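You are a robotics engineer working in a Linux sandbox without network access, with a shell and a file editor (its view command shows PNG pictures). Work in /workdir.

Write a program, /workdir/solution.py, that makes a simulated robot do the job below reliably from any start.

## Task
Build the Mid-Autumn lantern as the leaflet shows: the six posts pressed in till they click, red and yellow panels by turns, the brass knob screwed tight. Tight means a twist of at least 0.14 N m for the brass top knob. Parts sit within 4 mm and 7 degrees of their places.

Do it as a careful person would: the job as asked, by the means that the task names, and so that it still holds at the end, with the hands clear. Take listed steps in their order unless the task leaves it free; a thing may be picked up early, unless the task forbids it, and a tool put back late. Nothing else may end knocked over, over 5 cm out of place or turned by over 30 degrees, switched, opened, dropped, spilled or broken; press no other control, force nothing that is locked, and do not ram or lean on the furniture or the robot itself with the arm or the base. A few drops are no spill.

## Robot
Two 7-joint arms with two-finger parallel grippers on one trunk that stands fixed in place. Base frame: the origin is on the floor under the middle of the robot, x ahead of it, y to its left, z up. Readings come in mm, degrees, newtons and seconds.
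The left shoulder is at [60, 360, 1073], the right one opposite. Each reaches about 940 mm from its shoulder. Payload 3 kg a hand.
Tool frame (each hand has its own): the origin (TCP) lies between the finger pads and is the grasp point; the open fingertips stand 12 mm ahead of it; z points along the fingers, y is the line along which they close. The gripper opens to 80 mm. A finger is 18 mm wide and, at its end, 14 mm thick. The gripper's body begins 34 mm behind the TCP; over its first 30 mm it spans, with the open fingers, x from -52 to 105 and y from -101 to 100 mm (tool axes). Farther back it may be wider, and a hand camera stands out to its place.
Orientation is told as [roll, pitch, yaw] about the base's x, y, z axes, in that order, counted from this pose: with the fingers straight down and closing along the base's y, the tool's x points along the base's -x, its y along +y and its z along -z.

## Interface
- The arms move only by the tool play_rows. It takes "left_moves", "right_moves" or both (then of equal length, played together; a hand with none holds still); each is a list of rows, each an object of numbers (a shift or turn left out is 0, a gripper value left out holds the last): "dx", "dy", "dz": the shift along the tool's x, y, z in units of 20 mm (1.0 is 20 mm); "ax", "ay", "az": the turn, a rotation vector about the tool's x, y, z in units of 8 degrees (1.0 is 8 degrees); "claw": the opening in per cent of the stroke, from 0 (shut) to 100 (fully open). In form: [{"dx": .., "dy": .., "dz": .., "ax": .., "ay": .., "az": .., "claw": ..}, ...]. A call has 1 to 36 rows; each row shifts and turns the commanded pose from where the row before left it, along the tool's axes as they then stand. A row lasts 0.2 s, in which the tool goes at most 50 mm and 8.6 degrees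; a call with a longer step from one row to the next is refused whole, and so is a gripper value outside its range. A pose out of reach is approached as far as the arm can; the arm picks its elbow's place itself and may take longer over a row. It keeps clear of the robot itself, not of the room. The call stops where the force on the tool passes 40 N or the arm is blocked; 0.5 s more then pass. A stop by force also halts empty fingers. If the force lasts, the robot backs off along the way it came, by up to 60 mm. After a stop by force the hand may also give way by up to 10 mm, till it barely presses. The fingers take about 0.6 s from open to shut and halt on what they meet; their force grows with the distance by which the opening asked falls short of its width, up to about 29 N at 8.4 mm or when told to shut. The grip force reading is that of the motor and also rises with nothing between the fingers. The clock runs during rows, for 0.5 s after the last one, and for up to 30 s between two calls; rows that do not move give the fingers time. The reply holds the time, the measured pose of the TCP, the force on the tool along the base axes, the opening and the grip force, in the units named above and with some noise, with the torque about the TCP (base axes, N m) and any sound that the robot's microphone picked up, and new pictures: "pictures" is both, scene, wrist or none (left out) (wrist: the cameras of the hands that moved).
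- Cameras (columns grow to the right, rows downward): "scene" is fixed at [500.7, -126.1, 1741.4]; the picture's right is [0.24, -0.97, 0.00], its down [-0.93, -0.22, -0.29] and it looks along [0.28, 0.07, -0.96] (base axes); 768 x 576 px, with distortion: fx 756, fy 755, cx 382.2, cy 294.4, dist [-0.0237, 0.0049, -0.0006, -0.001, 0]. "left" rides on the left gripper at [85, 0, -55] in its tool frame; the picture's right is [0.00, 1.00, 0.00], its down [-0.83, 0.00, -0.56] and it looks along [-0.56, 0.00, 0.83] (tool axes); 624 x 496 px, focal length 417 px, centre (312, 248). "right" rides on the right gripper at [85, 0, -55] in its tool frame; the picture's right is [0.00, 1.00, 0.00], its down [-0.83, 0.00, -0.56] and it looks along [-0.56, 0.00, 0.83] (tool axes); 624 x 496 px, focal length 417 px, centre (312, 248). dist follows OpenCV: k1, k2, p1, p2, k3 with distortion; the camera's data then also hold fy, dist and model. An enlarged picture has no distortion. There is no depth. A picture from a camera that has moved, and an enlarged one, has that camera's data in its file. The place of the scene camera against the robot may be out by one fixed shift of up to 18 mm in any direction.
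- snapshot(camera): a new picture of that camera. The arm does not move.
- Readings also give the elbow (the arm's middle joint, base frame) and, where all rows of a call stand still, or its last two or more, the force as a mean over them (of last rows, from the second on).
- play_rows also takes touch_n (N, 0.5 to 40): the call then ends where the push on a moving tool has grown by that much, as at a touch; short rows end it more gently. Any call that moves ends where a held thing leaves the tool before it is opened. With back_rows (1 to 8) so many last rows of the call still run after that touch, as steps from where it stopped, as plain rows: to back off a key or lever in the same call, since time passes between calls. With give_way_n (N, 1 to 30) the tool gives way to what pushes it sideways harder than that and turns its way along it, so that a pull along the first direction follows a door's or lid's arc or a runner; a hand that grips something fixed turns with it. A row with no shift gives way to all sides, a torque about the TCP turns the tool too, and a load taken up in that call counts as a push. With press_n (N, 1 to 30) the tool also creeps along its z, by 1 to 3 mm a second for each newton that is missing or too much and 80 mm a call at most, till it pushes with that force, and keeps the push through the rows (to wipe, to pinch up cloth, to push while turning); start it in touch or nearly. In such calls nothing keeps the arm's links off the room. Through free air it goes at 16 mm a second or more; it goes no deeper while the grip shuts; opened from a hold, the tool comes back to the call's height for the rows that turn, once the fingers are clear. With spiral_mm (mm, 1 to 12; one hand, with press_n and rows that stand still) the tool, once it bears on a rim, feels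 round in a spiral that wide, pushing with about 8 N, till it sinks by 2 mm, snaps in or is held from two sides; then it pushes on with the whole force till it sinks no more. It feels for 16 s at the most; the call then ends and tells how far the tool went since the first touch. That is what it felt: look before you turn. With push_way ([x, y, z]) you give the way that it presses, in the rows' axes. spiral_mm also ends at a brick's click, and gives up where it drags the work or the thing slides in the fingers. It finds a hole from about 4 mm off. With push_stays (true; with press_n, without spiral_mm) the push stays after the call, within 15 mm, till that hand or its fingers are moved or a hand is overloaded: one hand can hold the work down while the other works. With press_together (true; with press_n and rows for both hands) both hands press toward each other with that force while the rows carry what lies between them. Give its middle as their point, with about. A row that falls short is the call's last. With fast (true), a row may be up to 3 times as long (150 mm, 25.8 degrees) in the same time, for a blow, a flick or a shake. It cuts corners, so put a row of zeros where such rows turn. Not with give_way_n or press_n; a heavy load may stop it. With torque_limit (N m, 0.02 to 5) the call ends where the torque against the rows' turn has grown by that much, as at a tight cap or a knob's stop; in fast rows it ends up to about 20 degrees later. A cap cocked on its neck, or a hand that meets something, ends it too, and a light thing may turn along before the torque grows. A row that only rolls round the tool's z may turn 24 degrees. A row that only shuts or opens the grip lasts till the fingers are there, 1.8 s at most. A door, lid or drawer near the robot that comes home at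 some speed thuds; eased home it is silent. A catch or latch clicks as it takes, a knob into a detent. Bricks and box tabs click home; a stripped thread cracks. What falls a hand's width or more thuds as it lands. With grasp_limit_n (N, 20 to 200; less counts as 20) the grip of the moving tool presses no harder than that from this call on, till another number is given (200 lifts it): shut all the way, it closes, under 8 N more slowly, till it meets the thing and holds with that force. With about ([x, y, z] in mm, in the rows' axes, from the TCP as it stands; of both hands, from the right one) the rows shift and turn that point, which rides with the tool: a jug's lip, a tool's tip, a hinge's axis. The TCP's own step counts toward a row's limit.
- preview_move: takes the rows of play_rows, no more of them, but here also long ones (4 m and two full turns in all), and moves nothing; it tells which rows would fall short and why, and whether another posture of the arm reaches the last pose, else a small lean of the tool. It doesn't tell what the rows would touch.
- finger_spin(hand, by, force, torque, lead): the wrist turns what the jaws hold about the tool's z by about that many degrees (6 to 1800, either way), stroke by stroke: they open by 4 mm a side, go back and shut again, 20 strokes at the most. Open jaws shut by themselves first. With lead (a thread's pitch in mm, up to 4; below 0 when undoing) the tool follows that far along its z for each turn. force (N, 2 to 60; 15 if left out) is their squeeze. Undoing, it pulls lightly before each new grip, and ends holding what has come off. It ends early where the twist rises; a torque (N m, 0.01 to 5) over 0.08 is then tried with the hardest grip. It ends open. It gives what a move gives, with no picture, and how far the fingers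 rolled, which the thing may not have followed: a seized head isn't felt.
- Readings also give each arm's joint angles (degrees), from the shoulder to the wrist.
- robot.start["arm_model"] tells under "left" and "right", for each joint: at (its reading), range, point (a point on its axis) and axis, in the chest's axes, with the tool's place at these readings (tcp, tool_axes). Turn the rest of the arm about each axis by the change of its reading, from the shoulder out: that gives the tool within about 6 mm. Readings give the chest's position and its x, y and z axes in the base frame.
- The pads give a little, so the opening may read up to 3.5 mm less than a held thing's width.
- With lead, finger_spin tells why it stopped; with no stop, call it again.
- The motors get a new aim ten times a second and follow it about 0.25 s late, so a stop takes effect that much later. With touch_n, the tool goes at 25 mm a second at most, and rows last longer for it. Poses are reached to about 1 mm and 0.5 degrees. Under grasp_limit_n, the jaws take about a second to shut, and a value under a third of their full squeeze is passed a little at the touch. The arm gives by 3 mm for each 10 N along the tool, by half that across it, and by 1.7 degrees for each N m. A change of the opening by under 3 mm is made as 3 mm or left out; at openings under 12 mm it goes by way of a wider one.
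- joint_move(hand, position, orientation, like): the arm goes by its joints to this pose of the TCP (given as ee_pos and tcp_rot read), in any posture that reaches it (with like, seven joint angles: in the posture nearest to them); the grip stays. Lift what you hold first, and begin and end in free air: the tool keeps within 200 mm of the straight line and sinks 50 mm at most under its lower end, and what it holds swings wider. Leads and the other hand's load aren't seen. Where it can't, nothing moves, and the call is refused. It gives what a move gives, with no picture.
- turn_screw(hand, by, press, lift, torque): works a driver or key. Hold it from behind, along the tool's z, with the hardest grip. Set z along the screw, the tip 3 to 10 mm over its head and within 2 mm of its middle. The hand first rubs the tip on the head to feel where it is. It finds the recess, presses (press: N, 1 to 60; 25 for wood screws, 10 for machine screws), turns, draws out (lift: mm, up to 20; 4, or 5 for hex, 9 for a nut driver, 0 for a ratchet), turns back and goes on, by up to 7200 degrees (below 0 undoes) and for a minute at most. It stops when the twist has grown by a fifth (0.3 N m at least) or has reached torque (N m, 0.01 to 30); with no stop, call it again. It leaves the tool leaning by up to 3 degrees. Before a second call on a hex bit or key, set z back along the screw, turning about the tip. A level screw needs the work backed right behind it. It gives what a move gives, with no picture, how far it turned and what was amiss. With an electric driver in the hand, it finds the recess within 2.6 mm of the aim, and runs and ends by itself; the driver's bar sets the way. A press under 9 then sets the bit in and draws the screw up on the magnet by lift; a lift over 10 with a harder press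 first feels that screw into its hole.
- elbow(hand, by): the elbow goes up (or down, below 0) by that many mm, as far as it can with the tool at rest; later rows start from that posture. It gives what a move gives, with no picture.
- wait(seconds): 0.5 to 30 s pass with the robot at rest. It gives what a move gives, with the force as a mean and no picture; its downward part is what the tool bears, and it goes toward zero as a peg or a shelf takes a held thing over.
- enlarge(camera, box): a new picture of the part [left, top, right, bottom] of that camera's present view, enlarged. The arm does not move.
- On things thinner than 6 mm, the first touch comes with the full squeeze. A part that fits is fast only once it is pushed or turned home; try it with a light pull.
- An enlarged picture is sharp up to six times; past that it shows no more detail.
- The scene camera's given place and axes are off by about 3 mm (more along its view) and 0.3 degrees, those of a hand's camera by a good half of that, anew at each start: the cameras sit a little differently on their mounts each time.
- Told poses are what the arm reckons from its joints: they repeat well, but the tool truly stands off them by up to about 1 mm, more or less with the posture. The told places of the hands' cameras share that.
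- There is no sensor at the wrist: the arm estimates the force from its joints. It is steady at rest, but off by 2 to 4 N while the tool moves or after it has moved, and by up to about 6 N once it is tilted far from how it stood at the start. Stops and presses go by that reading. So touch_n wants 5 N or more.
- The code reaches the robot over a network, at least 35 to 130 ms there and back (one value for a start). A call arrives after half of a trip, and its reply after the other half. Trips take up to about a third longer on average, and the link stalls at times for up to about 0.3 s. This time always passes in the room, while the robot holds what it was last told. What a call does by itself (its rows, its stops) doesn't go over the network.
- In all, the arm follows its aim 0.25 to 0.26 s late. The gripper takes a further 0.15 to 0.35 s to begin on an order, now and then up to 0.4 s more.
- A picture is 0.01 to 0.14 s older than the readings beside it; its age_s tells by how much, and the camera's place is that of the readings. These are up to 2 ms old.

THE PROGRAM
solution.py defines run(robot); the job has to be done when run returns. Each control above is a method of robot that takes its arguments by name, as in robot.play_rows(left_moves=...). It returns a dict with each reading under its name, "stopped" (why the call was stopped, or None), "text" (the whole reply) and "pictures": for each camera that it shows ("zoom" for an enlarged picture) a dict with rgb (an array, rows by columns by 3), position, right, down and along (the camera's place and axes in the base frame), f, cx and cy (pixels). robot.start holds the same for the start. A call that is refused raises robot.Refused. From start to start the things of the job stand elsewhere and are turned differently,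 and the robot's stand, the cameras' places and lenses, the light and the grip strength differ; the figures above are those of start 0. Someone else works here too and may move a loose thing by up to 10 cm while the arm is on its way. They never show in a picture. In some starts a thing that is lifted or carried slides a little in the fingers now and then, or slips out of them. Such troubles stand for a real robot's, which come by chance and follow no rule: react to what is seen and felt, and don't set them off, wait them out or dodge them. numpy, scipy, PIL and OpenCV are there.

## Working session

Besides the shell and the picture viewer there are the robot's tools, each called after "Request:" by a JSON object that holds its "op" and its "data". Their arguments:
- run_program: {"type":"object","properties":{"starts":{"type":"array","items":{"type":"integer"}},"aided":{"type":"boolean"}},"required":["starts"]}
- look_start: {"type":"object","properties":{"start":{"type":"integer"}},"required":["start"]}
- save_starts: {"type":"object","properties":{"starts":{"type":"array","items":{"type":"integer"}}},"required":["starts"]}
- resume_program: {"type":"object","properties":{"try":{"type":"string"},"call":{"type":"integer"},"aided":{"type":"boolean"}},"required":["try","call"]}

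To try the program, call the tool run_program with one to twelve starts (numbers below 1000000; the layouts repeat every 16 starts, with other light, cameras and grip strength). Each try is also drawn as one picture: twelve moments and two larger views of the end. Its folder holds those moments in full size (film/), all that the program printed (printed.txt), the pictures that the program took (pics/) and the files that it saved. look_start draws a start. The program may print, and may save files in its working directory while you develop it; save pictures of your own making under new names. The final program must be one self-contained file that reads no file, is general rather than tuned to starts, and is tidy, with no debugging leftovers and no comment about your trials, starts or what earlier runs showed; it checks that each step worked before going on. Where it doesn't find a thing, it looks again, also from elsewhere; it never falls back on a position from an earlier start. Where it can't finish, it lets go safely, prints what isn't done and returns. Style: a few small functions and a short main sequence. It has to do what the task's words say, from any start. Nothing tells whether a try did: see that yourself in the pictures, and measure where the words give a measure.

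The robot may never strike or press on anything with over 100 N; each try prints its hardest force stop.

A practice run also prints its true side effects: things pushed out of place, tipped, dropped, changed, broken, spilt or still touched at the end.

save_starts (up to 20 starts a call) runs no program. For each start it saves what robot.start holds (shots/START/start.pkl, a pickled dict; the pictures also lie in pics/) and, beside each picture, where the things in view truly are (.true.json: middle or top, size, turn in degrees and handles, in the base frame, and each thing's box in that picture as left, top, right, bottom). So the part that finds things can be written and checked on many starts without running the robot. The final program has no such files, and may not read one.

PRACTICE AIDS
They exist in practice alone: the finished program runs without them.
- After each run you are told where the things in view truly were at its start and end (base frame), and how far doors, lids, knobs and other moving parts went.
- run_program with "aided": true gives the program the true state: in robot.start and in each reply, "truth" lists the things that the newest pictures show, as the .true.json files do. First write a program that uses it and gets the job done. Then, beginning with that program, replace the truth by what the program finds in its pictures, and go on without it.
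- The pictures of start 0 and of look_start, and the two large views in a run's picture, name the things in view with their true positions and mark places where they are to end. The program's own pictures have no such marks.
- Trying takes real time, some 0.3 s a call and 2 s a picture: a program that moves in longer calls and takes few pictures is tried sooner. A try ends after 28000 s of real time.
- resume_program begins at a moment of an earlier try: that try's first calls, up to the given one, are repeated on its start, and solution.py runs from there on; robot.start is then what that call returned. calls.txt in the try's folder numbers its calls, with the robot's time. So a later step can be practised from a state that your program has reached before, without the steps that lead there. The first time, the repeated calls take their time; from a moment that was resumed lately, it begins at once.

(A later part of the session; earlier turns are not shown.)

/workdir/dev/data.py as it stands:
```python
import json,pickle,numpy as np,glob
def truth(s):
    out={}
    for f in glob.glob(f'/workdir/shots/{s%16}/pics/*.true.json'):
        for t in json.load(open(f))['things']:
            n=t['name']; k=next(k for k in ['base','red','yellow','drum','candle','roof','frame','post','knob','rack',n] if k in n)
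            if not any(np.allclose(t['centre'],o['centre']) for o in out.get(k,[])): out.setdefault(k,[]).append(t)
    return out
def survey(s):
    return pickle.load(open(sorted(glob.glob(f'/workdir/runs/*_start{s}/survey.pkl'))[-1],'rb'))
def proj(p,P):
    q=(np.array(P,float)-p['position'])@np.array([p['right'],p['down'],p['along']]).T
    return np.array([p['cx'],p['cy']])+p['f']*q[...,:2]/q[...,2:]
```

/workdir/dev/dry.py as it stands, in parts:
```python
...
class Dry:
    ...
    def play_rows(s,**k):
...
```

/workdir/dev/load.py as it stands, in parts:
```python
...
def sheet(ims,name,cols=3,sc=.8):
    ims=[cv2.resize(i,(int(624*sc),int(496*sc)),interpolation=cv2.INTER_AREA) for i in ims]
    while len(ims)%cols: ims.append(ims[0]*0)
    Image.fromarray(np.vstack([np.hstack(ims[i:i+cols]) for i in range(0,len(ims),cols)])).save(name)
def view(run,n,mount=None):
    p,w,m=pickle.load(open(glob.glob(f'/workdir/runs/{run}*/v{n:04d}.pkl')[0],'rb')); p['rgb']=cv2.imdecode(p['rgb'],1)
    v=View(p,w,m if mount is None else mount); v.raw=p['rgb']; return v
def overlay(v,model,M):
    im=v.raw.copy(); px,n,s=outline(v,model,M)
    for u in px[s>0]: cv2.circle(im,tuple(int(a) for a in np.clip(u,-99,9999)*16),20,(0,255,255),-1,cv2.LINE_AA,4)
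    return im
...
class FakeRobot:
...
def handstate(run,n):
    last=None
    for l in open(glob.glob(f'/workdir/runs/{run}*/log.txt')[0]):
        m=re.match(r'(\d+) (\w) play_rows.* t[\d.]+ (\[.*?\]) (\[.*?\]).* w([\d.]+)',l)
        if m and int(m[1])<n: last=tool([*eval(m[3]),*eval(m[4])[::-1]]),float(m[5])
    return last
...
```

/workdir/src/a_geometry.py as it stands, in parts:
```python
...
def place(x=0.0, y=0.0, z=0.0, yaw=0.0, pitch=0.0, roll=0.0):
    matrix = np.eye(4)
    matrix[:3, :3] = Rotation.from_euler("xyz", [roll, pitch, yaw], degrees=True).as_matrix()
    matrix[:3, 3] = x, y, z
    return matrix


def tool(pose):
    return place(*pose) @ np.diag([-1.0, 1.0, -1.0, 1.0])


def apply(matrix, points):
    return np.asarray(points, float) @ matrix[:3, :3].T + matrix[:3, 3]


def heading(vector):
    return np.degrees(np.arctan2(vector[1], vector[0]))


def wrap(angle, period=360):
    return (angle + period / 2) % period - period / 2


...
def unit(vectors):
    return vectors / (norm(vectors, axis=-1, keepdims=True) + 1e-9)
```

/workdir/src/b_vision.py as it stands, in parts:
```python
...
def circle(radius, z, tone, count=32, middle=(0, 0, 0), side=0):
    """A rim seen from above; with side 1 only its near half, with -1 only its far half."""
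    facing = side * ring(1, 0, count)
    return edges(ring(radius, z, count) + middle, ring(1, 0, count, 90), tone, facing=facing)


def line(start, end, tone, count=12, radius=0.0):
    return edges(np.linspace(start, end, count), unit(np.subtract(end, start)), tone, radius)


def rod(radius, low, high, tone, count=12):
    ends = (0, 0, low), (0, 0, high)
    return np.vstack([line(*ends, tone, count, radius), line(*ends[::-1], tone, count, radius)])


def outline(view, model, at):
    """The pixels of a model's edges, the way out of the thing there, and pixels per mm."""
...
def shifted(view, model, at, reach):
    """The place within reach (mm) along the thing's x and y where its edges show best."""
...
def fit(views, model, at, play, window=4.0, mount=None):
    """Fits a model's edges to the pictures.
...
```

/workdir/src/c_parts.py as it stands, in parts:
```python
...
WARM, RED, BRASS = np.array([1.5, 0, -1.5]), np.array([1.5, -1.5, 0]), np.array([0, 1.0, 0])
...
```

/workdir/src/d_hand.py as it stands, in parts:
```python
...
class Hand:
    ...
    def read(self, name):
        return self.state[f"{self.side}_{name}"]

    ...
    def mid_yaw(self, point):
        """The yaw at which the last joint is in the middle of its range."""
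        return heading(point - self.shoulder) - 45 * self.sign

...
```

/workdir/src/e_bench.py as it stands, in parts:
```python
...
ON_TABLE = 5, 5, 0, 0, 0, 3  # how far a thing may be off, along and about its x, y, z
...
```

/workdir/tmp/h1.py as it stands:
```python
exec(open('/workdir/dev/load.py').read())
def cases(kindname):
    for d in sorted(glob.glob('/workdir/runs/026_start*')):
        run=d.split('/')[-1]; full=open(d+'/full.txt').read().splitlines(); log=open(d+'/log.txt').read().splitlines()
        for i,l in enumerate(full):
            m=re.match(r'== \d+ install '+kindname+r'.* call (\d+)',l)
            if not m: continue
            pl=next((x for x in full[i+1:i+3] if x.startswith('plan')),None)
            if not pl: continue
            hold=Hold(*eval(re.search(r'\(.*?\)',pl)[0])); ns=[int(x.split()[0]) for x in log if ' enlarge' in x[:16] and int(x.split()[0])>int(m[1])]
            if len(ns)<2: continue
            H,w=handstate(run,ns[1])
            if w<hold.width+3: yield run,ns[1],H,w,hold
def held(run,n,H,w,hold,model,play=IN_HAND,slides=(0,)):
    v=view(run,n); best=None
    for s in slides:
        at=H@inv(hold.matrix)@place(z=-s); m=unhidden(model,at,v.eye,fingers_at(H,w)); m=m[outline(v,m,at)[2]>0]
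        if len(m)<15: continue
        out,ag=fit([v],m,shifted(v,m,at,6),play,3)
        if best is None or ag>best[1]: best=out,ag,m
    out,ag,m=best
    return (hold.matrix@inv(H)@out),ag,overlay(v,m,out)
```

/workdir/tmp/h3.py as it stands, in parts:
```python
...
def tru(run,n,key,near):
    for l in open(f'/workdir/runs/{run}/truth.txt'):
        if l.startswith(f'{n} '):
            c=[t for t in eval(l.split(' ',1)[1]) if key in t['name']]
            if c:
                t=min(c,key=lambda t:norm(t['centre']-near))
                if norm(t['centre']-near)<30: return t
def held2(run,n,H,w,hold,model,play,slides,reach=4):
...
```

```bash
cd /workdir && for s in 34 39 41 44; do echo $s; sed -n '/install knob/,$p' runs/026_start$s/full.txt | cut -c1-160 | head -14; done; python - <<'E'
exec(open('/workdir/tmp/h1.py').read())
C=list(cases('knob')); print([(c[0],c[1]) for c in C])
ims=[view(c[0],c[1]).raw for c in C]+[view(c[0],c[1]+1).raw for c in C]
sheet(ims,'tmp/m.png',len(C),.62)
E
```

```text
34
== 21 install knob call 542 t 923.8 real 2090
plan knob left (0, 16, 0, 0, 21, 16) [11.2, 7.7] [608.8 248.8 736.    0.    0. ] [ 633.79  -49.86  929.08 -181.15   -0.  ]
picked knob 20.7
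   in hand [ 3.73  0.02 -6.2 ] 0.7297297297297297
   steer 18 [-0.03  0.86]
   steer 12 [-0.17 -0.54]
   steer 7 [ 0.07 -0.16]
   steer 2.5 [ 0.16 -0.26]
   short 1.6096366389709829 [-1.1, 0.1, 2.7]
time: 971.5
left_ee_pos: [640.0, -49.6, 936.2]
left_tcp_rot: [-5.0, 2.9, -54.9]
left_wrist_force: [0.3, -1.5, 3.2]
left_mean force: [0.34, -1.53, 3.34]
39
== 21 install knob call 541 t 917.0 real 2022
plan knob left (0, 16, 0, 0, 21, 16) [11.1, 7.4] [635.6 263.1 736.   60.    0. ] [ 627.5  -103.97  928.99 -140.39    0.  ]
picked knob 20.8
   in hand [-0.48  0.08 -1.5 ] 0.5675675675675675
   steer 18 [-0.1  -0.97]
   steer 12 [0.83 0.47]
   steer 7 [-0.78  0.24]
   steer 2.5 [ 0.71 -0.47]
   short 6.122845380622039 [0.5, 0.8, -1.2]
time: 1009.1
left_ee_pos: [628.9, -101.3, 936.6]
left_tcp_rot: [-1.2, 0.1, 118.2]
left_wrist_force: [0.0, -0.3, 0.8]
left_mean force: [-0.01, -0.02, 0.92]
41
== 21 install knob call 507 t 831.3 real 1965
plan knob left (0, 16, 0, 0, 21, 16) [11.2, 7.7] [611.3 269.4 736.    0.    0. ] [637.28 -37.98 928.93 -45.48  -0.  ]
picked knob 21.0
   in hand [ 1.08 -0.21 -4.32] 0.6666666666666666
   steer 18 [-0.33  0.06]
   steer 12 [-0.47  0.07]
   steer 7 [-0.01 -0.19]
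   steer 2.5 [0.03 0.09]
   short 3.7192706418278476 [2.2, 0.9, 2.3]
time: 920.6
left_ee_pos: [636.2, -38.4, 939.7]
left_tcp_rot: [-0.4, 2.2, 111.1]
left_wrist_force: [0.5, 1.4, 0.7]
left_mean force: [0.52, 1.43, 0.66]
44
== 21 install knob call 628 t 1099.0 real 2373
plan knob left (0, 16, 0, 0, 21, 16) [11.2, 8.0] [609.4 309.9 736.   -0.    0. ] [ 633.05   -0.23  928.79 -148.12    0.  ]
picked knob 21.0
   in hand [ 2.68  0.37 -3.23] 0.5135135135135135
   steer 18 [-0.38  0.22]
   steer 12 [-0.4  0. ]
   steer 7 [0.03 0.32]
   steer 2.5 [0.07 0.18]
   short 5.074635435039113 [-0.6, 0.5, 1.0]
time: 1149.9
left_ee_pos: [635.8, 2.3, 938.2]
left_tcp_rot: [-0.2, 0.1, -68.3]
left_wrist_force: [-0.7, -1.2, 0.2]
left_mean force: [-0.56, -1.2, 0.18]
[('026_start34', 554), ('026_start39', 554), ('026_start41', 520), ('026_start44', 641)]
```

View /workdir/tmp/m.png

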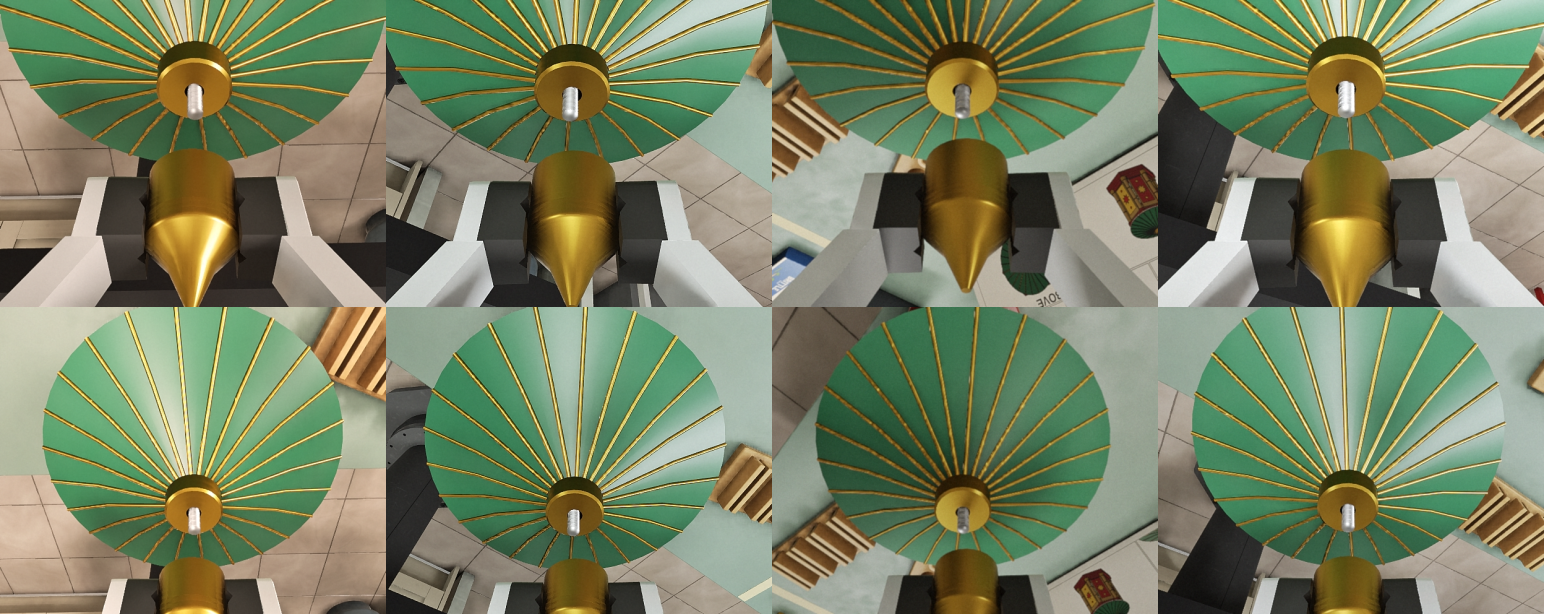

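```bash
cd /workdir && cat > tmp/h4.py <<'E'
__name__='x'
exec(open('/workdir/tmp/h3.py').read())
K=np.vstack([circle(11,0.3,RED,48,side=1)[:], circle(1,32,WARM,12,side=-1), line((0,-4.5,25),(0,-1.5,31),WARM,5), line((0,1.5,31),(0,4.5,25),WARM,5)])
K=np.vstack([circle(11,0.3,RED,48,side=1), circle(1,32,WARM,12,side=-1)]+[rod(r,z,z+.1,WARM,1) for r,z in((4,26),(3,28),(2,30))])
R=np.vstack([rod(2.5,197,203,-WARM,8),circle(2.5,204,-WARM,24,side=-1)])
ims=[]
for c in cases('knob'):
    run,n,H,w,hold=c; nom=H@inv(hold.matrix); t=tru(run,n,'knob',apply(nom,(0,0,16)))
    b,bg,im=held2(*c,K,(0.7,1,3,.5,.7,.5),(0,6),4); b=inv(nom)@b
    tb=[x for l in open(f'runs/{run}/truth.txt') if l.startswith((f'{n} ',f'{n+1} ')) for x in eval(l.split(' ',1)[1]) if 'base' in x['name']][0]
    v=view(run,n); at=place(*nom[:2,3],720); o,ag=fit([v],R,shifted(v,R,at,9),ON_TABLE,3)
    print(run,'true',apply(inv(nom),t['centre'])-(0,0,16) if t else None,'fit',b[:3,3],round(bg,2),'rod',apply(inv(nom),o[:3,3])[:2],round(ag,2),'true',apply(inv(nom),tb['centre'])[:2])
    px,_,s=outline(v,R,o)
    for u in px[s>0]: cv2.circle(im,tuple(int(a) for a in u*16),16,(255,0,0),-1,cv2.LINE_AA,4)
    ims.append(cv2.resize(im[100:,160:470],(624,496)))
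sheet(ims,'tmp/m.png',4,.6)
E
python tmp/h4.py
```

```text
026_start34 true None fit [-1.74  0.02  0.49] 1.0 rod [-0.41 -0.02] 0.83 true [0.33 0.16]
026_start39 true None fit [ 0.81  0.1  -2.87] 0.78 rod [-1.92 -1.33] 0.96 true [ 0.39 -1.55]
026_start41 true None fit [-2.82 -0.41  0.38] 0.94 rod [-0.03 -1.4 ] 0.86 true [ 0.82 -0.99]
026_start44 true None fit [-0.67  0.22  0.21] 0.87 rod [-2.35 -0.27] 0.9 true [-1.35 -0.62]
```

View /workdir/tmp/m.png

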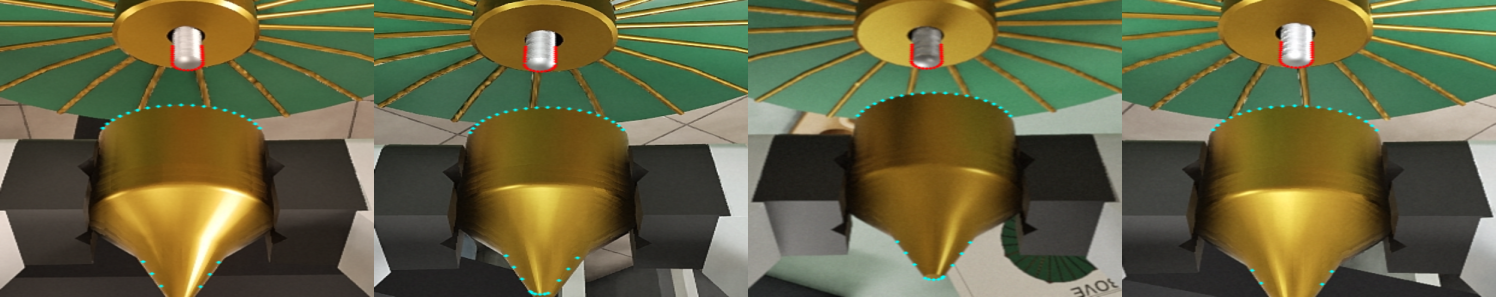

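```bash
cd /workdir && cat > tmp/h5.py <<'E'
__name__='x'
exec(open('/workdir/tmp/h3.py').read())
K=np.vstack([circle(11,0.3,WARM,48,side=1), circle(1,32,WARM,12,side=-1),rod(11, 2, 17, WARM, 8)]+[rod(r,z,z+.1,WARM,1) for r,z in((4,26),(3,28),(2,30))])
ims=[]
for run,n,H,w,hold in cases('knob'):
    log=open(f'runs/{run}/log.txt').read().splitlines()
    m=[int(x.split()[0]) for x in log if ' enlarge' in x[:16] and int(x.split()[0])<n][-1]
    print([x[:170] for x in log if x.startswith(f'   fit [{m}]')])
    G,_=handstate(run,m+5); print([x[:100] for x in log if x.startswith(tuple(f'{m+i} ' for i in range(3,6)))])
    t=[x for l in open(f'runs/{run}/truth.txt') if l.startswith(f'{m} ') for x in eval(l.split(' ',1)[1]) if 'knob' in x['name']][0]
    v=view(run,m); at=place(*t['centre'][:2],720,heading(v.eye-t['centre'])); o,ag=fit([v],K,shifted(v,K,at,9),ON_TABLE,3)
    nom=G@inv(hold.matrix)
    print(run,t['centre'],t['tilt'],'true in hand',apply(inv(nom),t['centre']),'new fit',apply(inv(nom),o[:3,3]),ag); ims.append(overlay(v,K,o))
sheet(ims,'tmp/m.png',4,.6)
E
python tmp/h5.py
```

```text
['   fit [546] [607.85 248.23 720.  ] rpy[ 0.  0. -0.] moved[-0.35  0.03  0.  ] agree 0.77']
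["549 l play_rows 4 {'touch_n': 6} t931.8 [609.3, 248.3, 736.3] [-0.3, -0.1, -0.1] F[-0.1, 0.5, -0.4] ", '550 l play_rows 3 {} t933.4 [609.4, 248.1, 735.4] [-0.3, -0.1, -0.1] F[-0.1, 0.7, -0.1] w20.7 g33.9 ', '551 l play_rows 4 {} t934.8 [609.5, 248.4, 761.0] [-0.3, -0.1, -0.1] F[-1.3, 0.7, -1.5] w20.7 g33.7 ']Traceback (most recent call last):
  File "/workdir/tmp/h5.py", line 10, in <module>
    t=[x for l in open(f'runs/{run}/truth.txt') if l.startswith(f'{m} ') for x in eval(l.split(' ',1)[1]) if 'knob' in x['name']][0]
      ~~~~~~~~~~~~~~~~~~~~~~~~~~~~~~~~~~~~~~~~~~~~~~~~~~~~~~~~~~~~~~~~~~~~~~~~~~~~~~~~~~~~~~~~~~~~~~~~~~~~~~~~~~~~~~~~~~~~~~~~~~~^^^
IndexError: list index out of range
```

View /workdir/tmp/m.png

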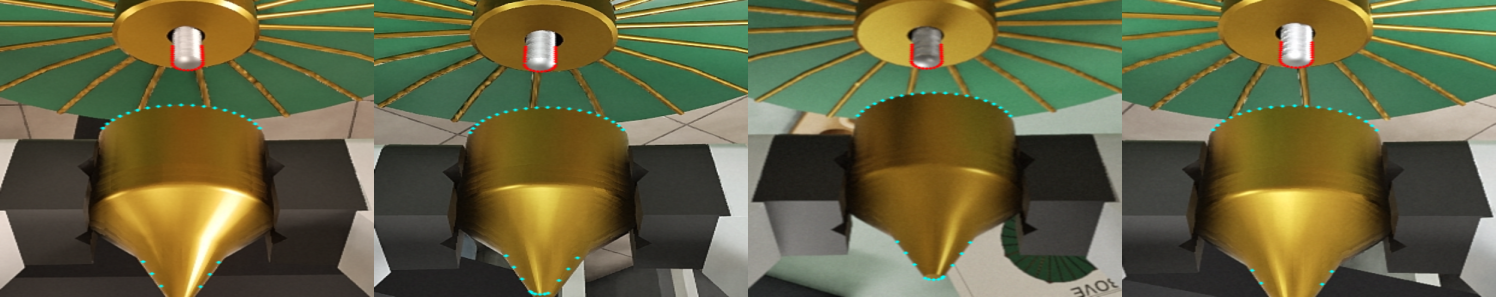

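```bash
cd /workdir && sed -i 's/^    t=\[x for l in open.*$/    t=[x for l in open(f"runs\/{run}\/truth.txt") if m-8<int(l.split()[0])<=m for x in eval(l.split(" ",1)[1]) if "knob" in x["name"]]; t=t[-1] if t else dict(centre=G[:3,3],tilt=-1)/' tmp/h5.py && python tmp/h5.py | cut -c1-330
```

```text
['   fit [546] [607.85 248.23 720.  ] rpy[ 0.  0. -0.] moved[-0.35  0.03  0.  ] agree 0.77']
["549 l play_rows 4 {'touch_n': 6} t931.8 [609.3, 248.3, 736.3] [-0.3, -0.1, -0.1] F[-0.1, 0.5, -0.4] ", '550 l play_rows 3 {} t933.4 [609.4, 248.1, 735.4] [-0.3, -0.1, -0.1] F[-0.1, 0.7, -0.1] w20.7 g33.9 ', '551 l play_rows 4 {} t934.8 [609.5, 248.4, 761.0] [-0.3, -0.1, -0.1] F[-1.3, 0.7, -1.5] w20.7 g33.7 ']
026_start34 [609.4 248.1 735.4] -1 true in hand [ 0.  0. 16.] new fit [3.03 0.11 0.6 ] 0.46153846153846156
['   fit [545] [635.33 261.47 720.  ] rpy[ 0.  0. 60.] moved[-0.14 -0.2   0.  ] agree 0.72']
["548 l play_rows 4 {'touch_n': 6} t924.8 [635.9, 261.2, 737.0] [-0.2, 0.0, 60.2] F[1.4, 2.7, 0.7] w37", '549 l play_rows 3 {} t926.6 [635.9, 261.1, 737.0] [-0.2, 0.0, 60.2] F[1.7, 2.5, 0.6] w20.8 g31.1 q[3', '550 l play_rows 4 {} t928.2 [636.0, 261.0, 761.6] [-0.2, 0.0, 60.2] F[1.1, 2.4, -1.9] w20.8 g30.6 q[']
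026_start39 [635.9 261.1 737. ] -1 true in hand [ 0. -0. 16.] new fit [ 4.72  0.69 -1.  ] 0.49019607843137253
['   fit [511] [612.73 268.77 720.  ] rpy[0. 0. 0.] moved[-0.07 -0.03  0.  ] agree 0.77']
["514 l play_rows 4 {'touch_n': 6} t838.9 [614.0, 267.7, 736.1] [-0.2, -0.1, 0.0] F[0.1, 1.2, 0.8] w37", '515 l play_rows 3 {} t840.5 [614.0, 267.6, 736.1] [-0.3, -0.1, -0.1] F[0.1, 1.1, 0.7] w21.0 g26.6 q[', '516 l play_rows 4 {} t841.9 [613.9, 268.2, 761.4] [-0.2, -0.1, 0.0] F[-0.6, 1.9, 0.2] w21.0 g27.4 q[']
026_start41 [614.  267.6 736.1] -1 true in hand [ 0.  0. 16.] new fit [ 3.5   1.19 -0.1 ] 0.52
['   fit [632] [604.88 310.45 720.  ] rpy[ 0.  0. -0.] moved[-0.07  0.1   0.  ] agree 0.79']
["635 l play_rows 4 {'touch_n': 6} t1107.2 [605.5, 310.1, 736.5] [0.3, 0.3, -0.1] F[-0.5, -0.5, 1.4] w", '636 l play_rows 3 {} t1108.8 [605.5, 310.1, 736.6] [0.3, 0.3, -0.1] F[-0.4, -0.4, 1.5] w21.0 g31.1 q', '637 l play_rows 4 {} t1110.2 [605.9, 310.6, 761.1] [0.3, 0.3, -0.1] F[-0.9, 0.4, -0.2] w21.0 g31.2 q']
026_start44 [605.5 310.1 736.6] -1 true in hand [ 0.  0. 16.] new fit [-0.48  0.27 -0.6 ] 0.7551020408163265
```

View /workdir/tmp/m.png

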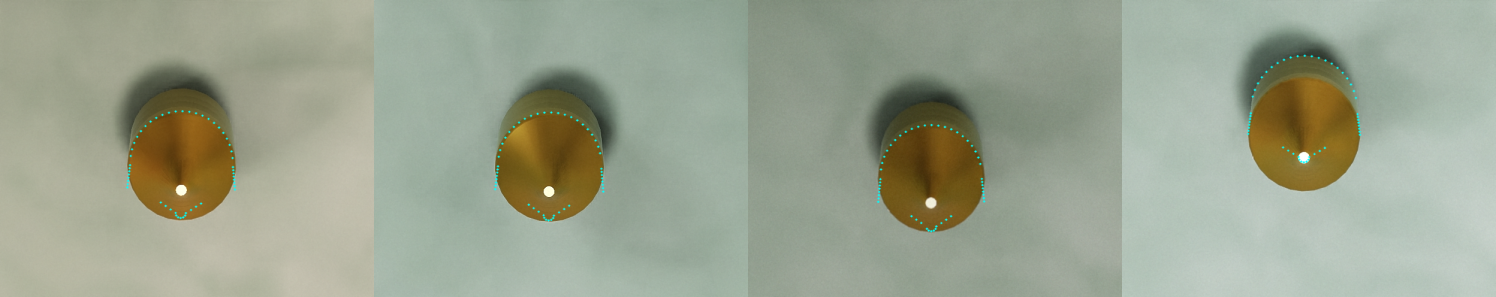

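```bash
cd /workdir && sed -i 's/^K=.*$/K=np.vstack([circle(11,18,WARM),circle(11,0.3,WARM,24,side=1), circle(1,32,LIGHT,12)])/' tmp/h5.py && python tmp/h5.py | grep ^026 | cut -c1-330
```

```text
026_start34 [609.4 248.1 735.4] -1 true in hand [ 0.  0. 16.] new fit [-1.62  0.22  0.6 ] 1.0
026_start39 [635.9 261.1 737. ] -1 true in hand [ 0. -0. 16.] new fit [-0.06  0.74 -1.  ] 1.0
026_start41 [614.  267.6 736.1] -1 true in hand [ 0.  0. 16.] new fit [-1.36  1.22 -0.09] 1.0
026_start44 [605.5 310.1 736.6] -1 true in hand [ 0.  0. 16.] new fit [-0.52  0.27 -0.6 ] 1.0
```

View /workdir/tmp/m.png

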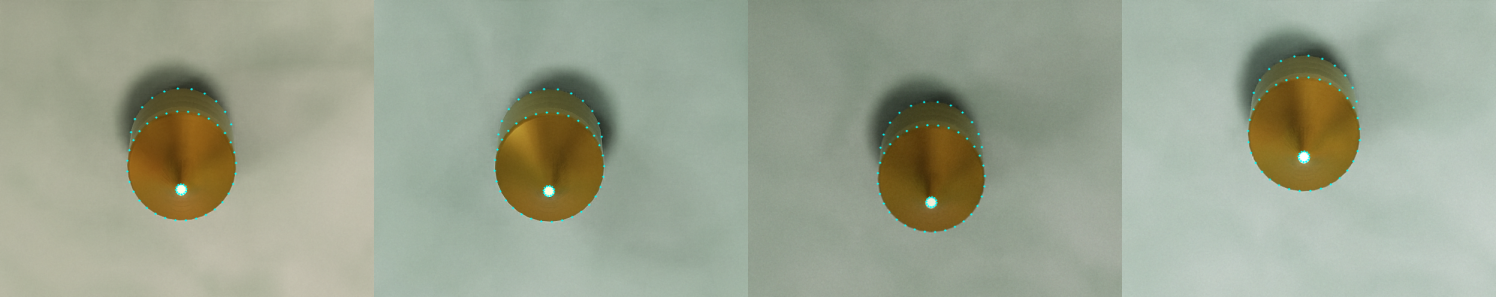

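```bash
cd /workdir && cat > tmp/q2.py <<'E'
exec(open('/workdir/dev/load.py').read())
import collections
S=collections.defaultdict(list)
for d in sorted(glob.glob('runs/026_start*')):
    full=open(d+'/full.txt').read().splitlines()
    steps=[(int(m[2]),m[1]) for m in (re.match(r'== \d+ (.*) call (\d+)',l) for l in full) if m]
    fits=[(int(m[1]),float(m[3]),m[2]) for m in (re.match(r'   fit \[(\d+)\].*moved(\[.*\]) agree ([\d.]+)',l) for l in open(d+'/log.txt')) if m]
    for (a,n),(b,_) in zip(steps,steps[1:]+[(9999,0)]):
        f=[x for x in fits if a<x[0]<=b]
        if n.startswith('install') and len(f)==5:
            for tag,x in zip(('pick','held','carrier','carrier after','sits'),f): S[n.split()[1],tag].append((x[1],d[-2:],x[0],round(norm(np.array(x[2][1:-1].split(),float)[:2]),1)))
        elif n.startswith('install'): print(d[-2:],n,[x[1] for x in f])
for k,v in S.items(): print(k,len(v),'median',np.median([x[0] for x in v]),'max move',max(x[3] for x in v),sorted(v)[:3])
E
python tmp/q2.py
```

```text
32 install post 5 [0.91]
34 install post 1 [1.0, 0.88, 0.62, 0.73]
34 install post 2 [0.88, 0.91, 0.74, 0.91]
34 install roof [0.93, 0.91, 0.62]
36 install drum [0.93, 0.89, 1.0, 0.9, 0.87, 1.0]
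36 install post 0 [0.92, 0.9, 0.73, 0.91]
36 install post 1 [0.95, 0.85, 1.0, 0.85]
36 install post 5 [0.9, 0.89, 1.0, 0.94]
36 install roof [0.8, 0.82, 0.58]
38 install post 1 [0.96, 0.88, 0.95]
39 install drum [1.0, 0.85, 0.93, 1.0]
39 install panel 4 [1.0, 1.0, 0.74, 1.0, 0.74, 0.85, 0.93]
39 install roof [0.84, 0.96, 0.39]
40 install candle [0.14, 0.16, 0.26]
41 install roof [0.85, 0.89, 0.54]
43 install post 0 [0.7, 0.81, 0.89, 0.81, 0.89, 0.83, 0.89, 0.82, 0.88, 0.83, 0.89, 0.82, 0.88]
44 install panel 0 [0.85, 1.0, 0.92, 1.0, 0.92, 1.0, 0.94, 0.96, 0.9]
44 install roof [0.9, 0.89, 0.86, 0.71]
45 install post 0 [0.8]
46 install drum [1.0, 1.0, 0.98, 1.0]
46 install post 0 [0.94, 0.85, 0.72]
47 install post 0 [1.0, 0.83, 0.9]
47 install post 1 [0.92, 0.86, 0.68]
47 install post 2 [0.88, 0.92, 0.54, 0.82]
47 install post 4 [0.96, 0.91, 1.0, 0.67]
47 install panel 3 [0.95, 0.5, 0.89, 0.44, 0.89, 0.57, 0.93, 0.52, 0.87, 0.5, 0.93, 0.52, 0.93]
('candle', 'pick') 11 median 0.77 max move 0.3 [(0.61, '46', 28, 0.1), (0.64, '47', 27, 0.3), (0.65, '43', 27, 0.2)]
('candle', 'held') 11 median 0.81 max move 0.7 [(0.73, '39', 36, 0.2), (0.77, '36', 34, 0.5), (0.79, '34', 36, 0.5)]
('candle', 'carrier') 11 median 0.98 max move 0.7 [(0.57, '38', 36, 0.1), (0.95, '32', 35, 0.4), (0.95, '36', 35, 0.1)]
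('candle', 'carrier after') 11 median 0.92 max move 0.6 [(0.39, '38', 46, 0.4), (0.82, '36', 45, 0.5), (0.85, '39', 48, 0.3)]
('candle', 'sits') 11 median 0.7 max move 0.4 [(0.61, '34', 49, 0.2), (0.65, '41', 48, 0.2), (0.67, '36', 46, 0.2)]
('drum', 'pick') 8 median 0.955 max move 0.3 [(0.44, '38', 51, 0.3), (0.74, '43', 54, 0.1), (0.88, '44', 51, 0.2)]
('drum', 'held') 8 median 1.0 max move 0.9 [(0.98, '41', 61, 0.1), (1.0, '32', 61, 0.3), (1.0, '34', 61, 0.1)]
('drum', 'carrier') 8 median 0.9199999999999999 max move 0.9 [(0.64, '38', 60, 0.5), (0.86, '44', 61, 0.7), (0.89, '34', 62, 0.6)]
('drum', 'carrier after') 8 median 0.9 max move 0.5 [(0.39, '38', 70, 0.2), (0.85, '41', 72, 0.4), (0.88, '44', 71, 0.5)]
('drum', 'sits') 8 median 1.0 max move 0.3 [(0.45, '38', 71, 0.3), (0.87, '47', 72, 0.2), (1.0, '32', 73, 0.2)]
('post', 'pick') 33 median 0.94 max move 2.5 [(0.63, '41', 186, 0.0), (0.68, '41', 158, 0.1), (0.79, '32', 133, 0.0)]
('post', 'held') 33 median 0.88 max move 3.2 [(0.74, '32', 227, 2.5), (0.75, '32', 142, 0.7), (0.77, '36', 261, 2.2)]
('post', 'carrier') 33 median 0.98 max move 0.9 [(0.85, '39', 201, 0.4), (0.86, '39', 147, 0.1), (0.89, '32', 143, 0.2)]
('post', 'carrier after') 33 median 0.93 max move 1.2 [(0.69, '47', 216, 0.5), (0.71, '39', 159, 0.7), (0.71, '39', 214, 0.2)]
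('post', 'sits') 33 median 0.93 max move 0.3 [(0.54, '47', 272, 0.1), (0.61, '32', 157, 0.1), (0.76, '44', 258, 0.2)]
('panel', 'pick') 31 median 0.95 max move 1.3 [(0.47, '36', 415, 0.4), (0.5, '36', 439, 0.3), (0.62, '36', 390, 0.3)]
('panel', 'held') 31 median 1.0 max move 2.0 [(0.57, '34', 464, 1.5), (0.89, '39', 381, 0.5), (0.94, '41', 306, 0.3)]
('panel', 'carrier') 31 median 0.91 max move 0.8 [(0.61, '44', 457, 0.5), (0.61, '44', 483, 0.5), (0.7, '36', 473, 0.6)]
('panel', 'carrier after') 31 median 0.88 max move 0.9 [(0.61, '44', 493, 0.4), (0.62, '34', 475, 0.5), (0.65, '36', 483, 0.5)]
('panel', 'sits') 31 median 0.97 max move 0.7 [(0.68, '44', 444, 0.5), (0.68, '44', 468, 0.1), (0.7, '44', 494, 0.2)]
('frame', 'pick') 5 median 0.99 max move 0.6 [(0.52, '44', 499, 0.2), (0.98, '36', 489, 0.1), (0.99, '34', 481, 0.5)]
('frame', 'held') 5 median 0.89 max move 2.6 [(0.88, '44', 507, 2.6), (0.89, '34', 489, 0.2), (0.89, '39', 488, 0.4)]
('frame', 'carrier') 5 median 0.94 max move 0.5 [(0.44, '44', 508, 0.5), (0.89, '41', 454, 0.3), (0.94, '36', 499, 0.5)]
('frame', 'carrier after') 5 median 0.94 max move 0.6 [(0.5, '44', 518, 0.5), (0.89, '41', 465, 0.4), (0.94, '34', 500, 0.2)]
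('frame', 'sits') 5 median 0.73 max move 2.1 [(0.42, '44', 519, 2.1), (0.7, '41', 466, 0.4), (0.73, '39', 500, 0.4)]
('knob', 'pick') 4 median 0.77 max move 0.4 [(0.72, '39', 545, 0.2), (0.77, '34', 546, 0.4), (0.77, '41', 511, 0.1)]
('knob', 'held') 4 median 0.62 max move 5.2 [(0.51, '44', 641, 3.2), (0.57, '39', 554, 2.0), (0.67, '41', 520, 3.7)]
('knob', 'carrier') 4 median 0.59 max move 0.9 [(0.22, '39', 555, 0.9), (0.59, '34', 555, 0.8), (0.59, '41', 521, 0.4)]
('knob', 'carrier after') 4 median 0.49 max move 1.0 [(0.26, '39', 568, 0.5), (0.3, '41', 534, 0.4), (0.68, '34', 565, 1.0)]
('knob', 'sits') 4 median 0.35 max move 0.9 [(0.31, '39', 569, 0.9), (0.33, '44', 654, 0.7), (0.37, '34', 566, 0.6)]
```

```bash
cd /workdir && cat > tmp/q3.py <<'E'
exec(open('/workdir/dev/load.py').read())
R=[]
for d in sorted(glob.glob('runs/02[356]_start*')):
    for l in open(d+'/log.txt'):
        m=re.match(r'(\d+) (\w) play_rows.* t[\d.]+ (\[.*?\]) (\[.*?\]).* q(\[.*?\])',l)
        if not m: continue
        h=Hand(FakeRobot(),'left' if m[2]=='l' else 'right'); H=tool([*eval(m[3]),*eval(m[4])[::-1]]); q=eval(m[5])
        axis=H[:3,2]; w=H[:3,3]-207*axis-h.shoulder; out=unit(w*(1,1,0)); side=np.cross((0,0,1),out)
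        yaw=h.mid_yaw(H[:3,3])+h.sign*(q[6]+45+q[4]*np.cos(np.radians(q[5])))
        R.append((norm(w[:2]),w[2],np.degrees(np.arcsin(axis@out)),np.degrees(np.arcsin(axis@side)),q[5],q[4],wrap(yaw-heading(H[:3,1])+90),int(d[-2:].strip('t')),int(m[1])))
R=np.array(R); print('yaw err',np.percentile(abs(R[:,6]),[50,99,100]))
k=(abs(R[:,3])<12)&(abs(R[:,5])<60); A=np.c_[np.ones(k.sum()),R[k,:3]]; c=np.linalg.lstsq(A,R[k,4],rcond=None)[0]; print(c.round(3).tolist(),np.std(A@c-R[k,4]))
est=np.c_[np.ones(len(R)),R[:,:3]]@c
for i in np.argsort(est)[:300:14]: print(est[i].round(),R[i].round())
E
python tmp/q3.py; grep -n -B3 -A1 "^597 " runs/026_start44/log.txt | cut -c1-230; grep -A6 "stand_knob" runs/026_start44/full.txt | cut -c1-200 | head -20
```

```text
yaw err [ 3.18 23.7  88.25]
[-17.887, 0.101, 0.118, -1.103] 5.273646661739881
-50.0 [ 401. -193.   45.    8.   44. -156.   -4.   44.  621.]
-30.0 [ 509. -122.   45.   -2.   11. -150.  -18.   26.   58.]
-27.0 [ 508.  -97.   45.   -3.    9. -148.  -18.   26.   60.]
-24.0 [ 556. -123.   43.  -11.  -29.  -44.    7.   34.   57.]
-21.0 [ 455. -153.   28.    3.   30. -123.  -20.   44.  627.]
-17.0 [ 720. -109.   53.   -9.   -4.  -18.  -16.   39.   69.]
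-13.0 [498.  30.  45.  -4. -26. -66.  11.  47.  53.]
-9.0 [522.  29.  43. -12. -20. -83.  -0.  45.  53.]
-8.0 [489. -40.  32.   6.  10. -99.  24.  39. 389.]
-7.0 [445. -44.  27. -12.  -0. -93.   4.  34. 459.]
-6.0 [ 511. -193.   15.   42.   25.  -85.   17.   39.  534.]
-6.0 [440.  -6.  28.  33.  26. -98.   3.  36. 546.]
-5.0 [474. -20.  29.  -7.  -4. -72.   5.  21. 370.]
-4.0 [715. -87.  44.  14.   8. -53.  -2.  19.  71.]
-4.0 [716. -83.  44.  10.  22. -87. -26.  26.  72.]
-3.0 [719. -87.  43.  10.  13. -64. -13.  26.  46.]
-3.0 [716. -86.  42.  13.  13. -62.  -9.  19.  44.]
-2.0 [476. -36.  25.  -2.  -6. -24.   2.  21. 417.]
-1.0 [440. -10.  24.  -4.   5. -71.  12.  44. 477.]
-1.0 [496. -13.  28.  -9.  -1. -56.   3.  19. 429.]
-0.0 [516. -44.  26. -13.  13. -82.   9.  41. 349.]
0.0 [547. -39.  29.   6.  -4.  -8.   6.  21. 381.]
683-594 l preview_move 13 {} every row is in reach [0.3s]
684-595 l play_rows 5 {} t1026.4 [604.1, 309.8, 953.6] [0.3, 46.0, -174.6] F[0.7, 0.5, -0.6] w34.6 g0.1 q[5.9, 11.1, 10.0, 148.3, 35.8, -28.4, -198.8]   [2.2s]
685-596 l play_rows 3 {} t1027.6 [604.0, 309.8, 953.7] [0.3, 46.0, -174.6] F[0.7, 0.5, -0.6] w34.6 g0.0 q[5.9, 11.1, 10.0, 148.3, 35.8, -28.4, -198.8]   [1.1s]
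686:597 l play_rows 7 {} t1029.2 [605.1, 309.0, 898.7] [0.3, 46.0, -174.6] F[0.3, -0.9, 0.3] w34.6 g0.2 q[46.9, 25.1, -39.3, 149.2, -0.3, -33.0, -157.7]   [1.7s]
687-598 l play_rows 3 {} t1031.0 [605.1, 309.0, 898.7] [0.2, 46.0, -174.6] F[0.3, -1.0, 0.3] w40.7 g0.0 q[46.9, 25.1, -39.2, 149.2, -0.2, -33.0, -157.8]   [2.9s]
== 20 stand_knob call 572 t 984.2 real 2209
lying knob [611.3 308.7] 151.2 [0.88060552544064, 1.0]
lying knob [610.7 308.1] 149.4 [0.8825984067387052, 1.0]
plan lying knob left (0, 14.5, 180, 0, 21.0, 14) [11.2, 11.2] [610.7 308.1 734.5 -30.6   0. ] [610.  310.  734.5  -0.    0. ]
picked lying knob 20.8
lying knob [609.3 310. ] -174.6 [0.8939187791612414, 1.0]
plan lying knob left (4, 16.5, 0, 46, 21, 14) [11.2, 11.2] [ 605.32  309.62  736.5  -174.6    46.  ] [607.73 310.   737.49   0.   -28.  ]
TROUBLE stand_knob the left arm did not get there: out of reach call 597
   again base 0.57 0.54 [586.3  -38.93] 61
   again post rack 0.62 0.69 [ 609.3 -221.9] 153
   again panel rack 0.7 0.7 [ 594.4 -225. ] 8
   again lying knob 1.0 1.0 [599.4 308.1] 10
lying knob [609.4 309.9] -177.50000000000003 [0.8813568221198188, 1.0]
plan lying knob left (4, 16.5, 0, 46, 21, 14) [11.2, 11.2] [ 605.4   309.73  736.5  -177.5    46.  ] [607.83 309.9  737.49   0.   -28.  ]
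```

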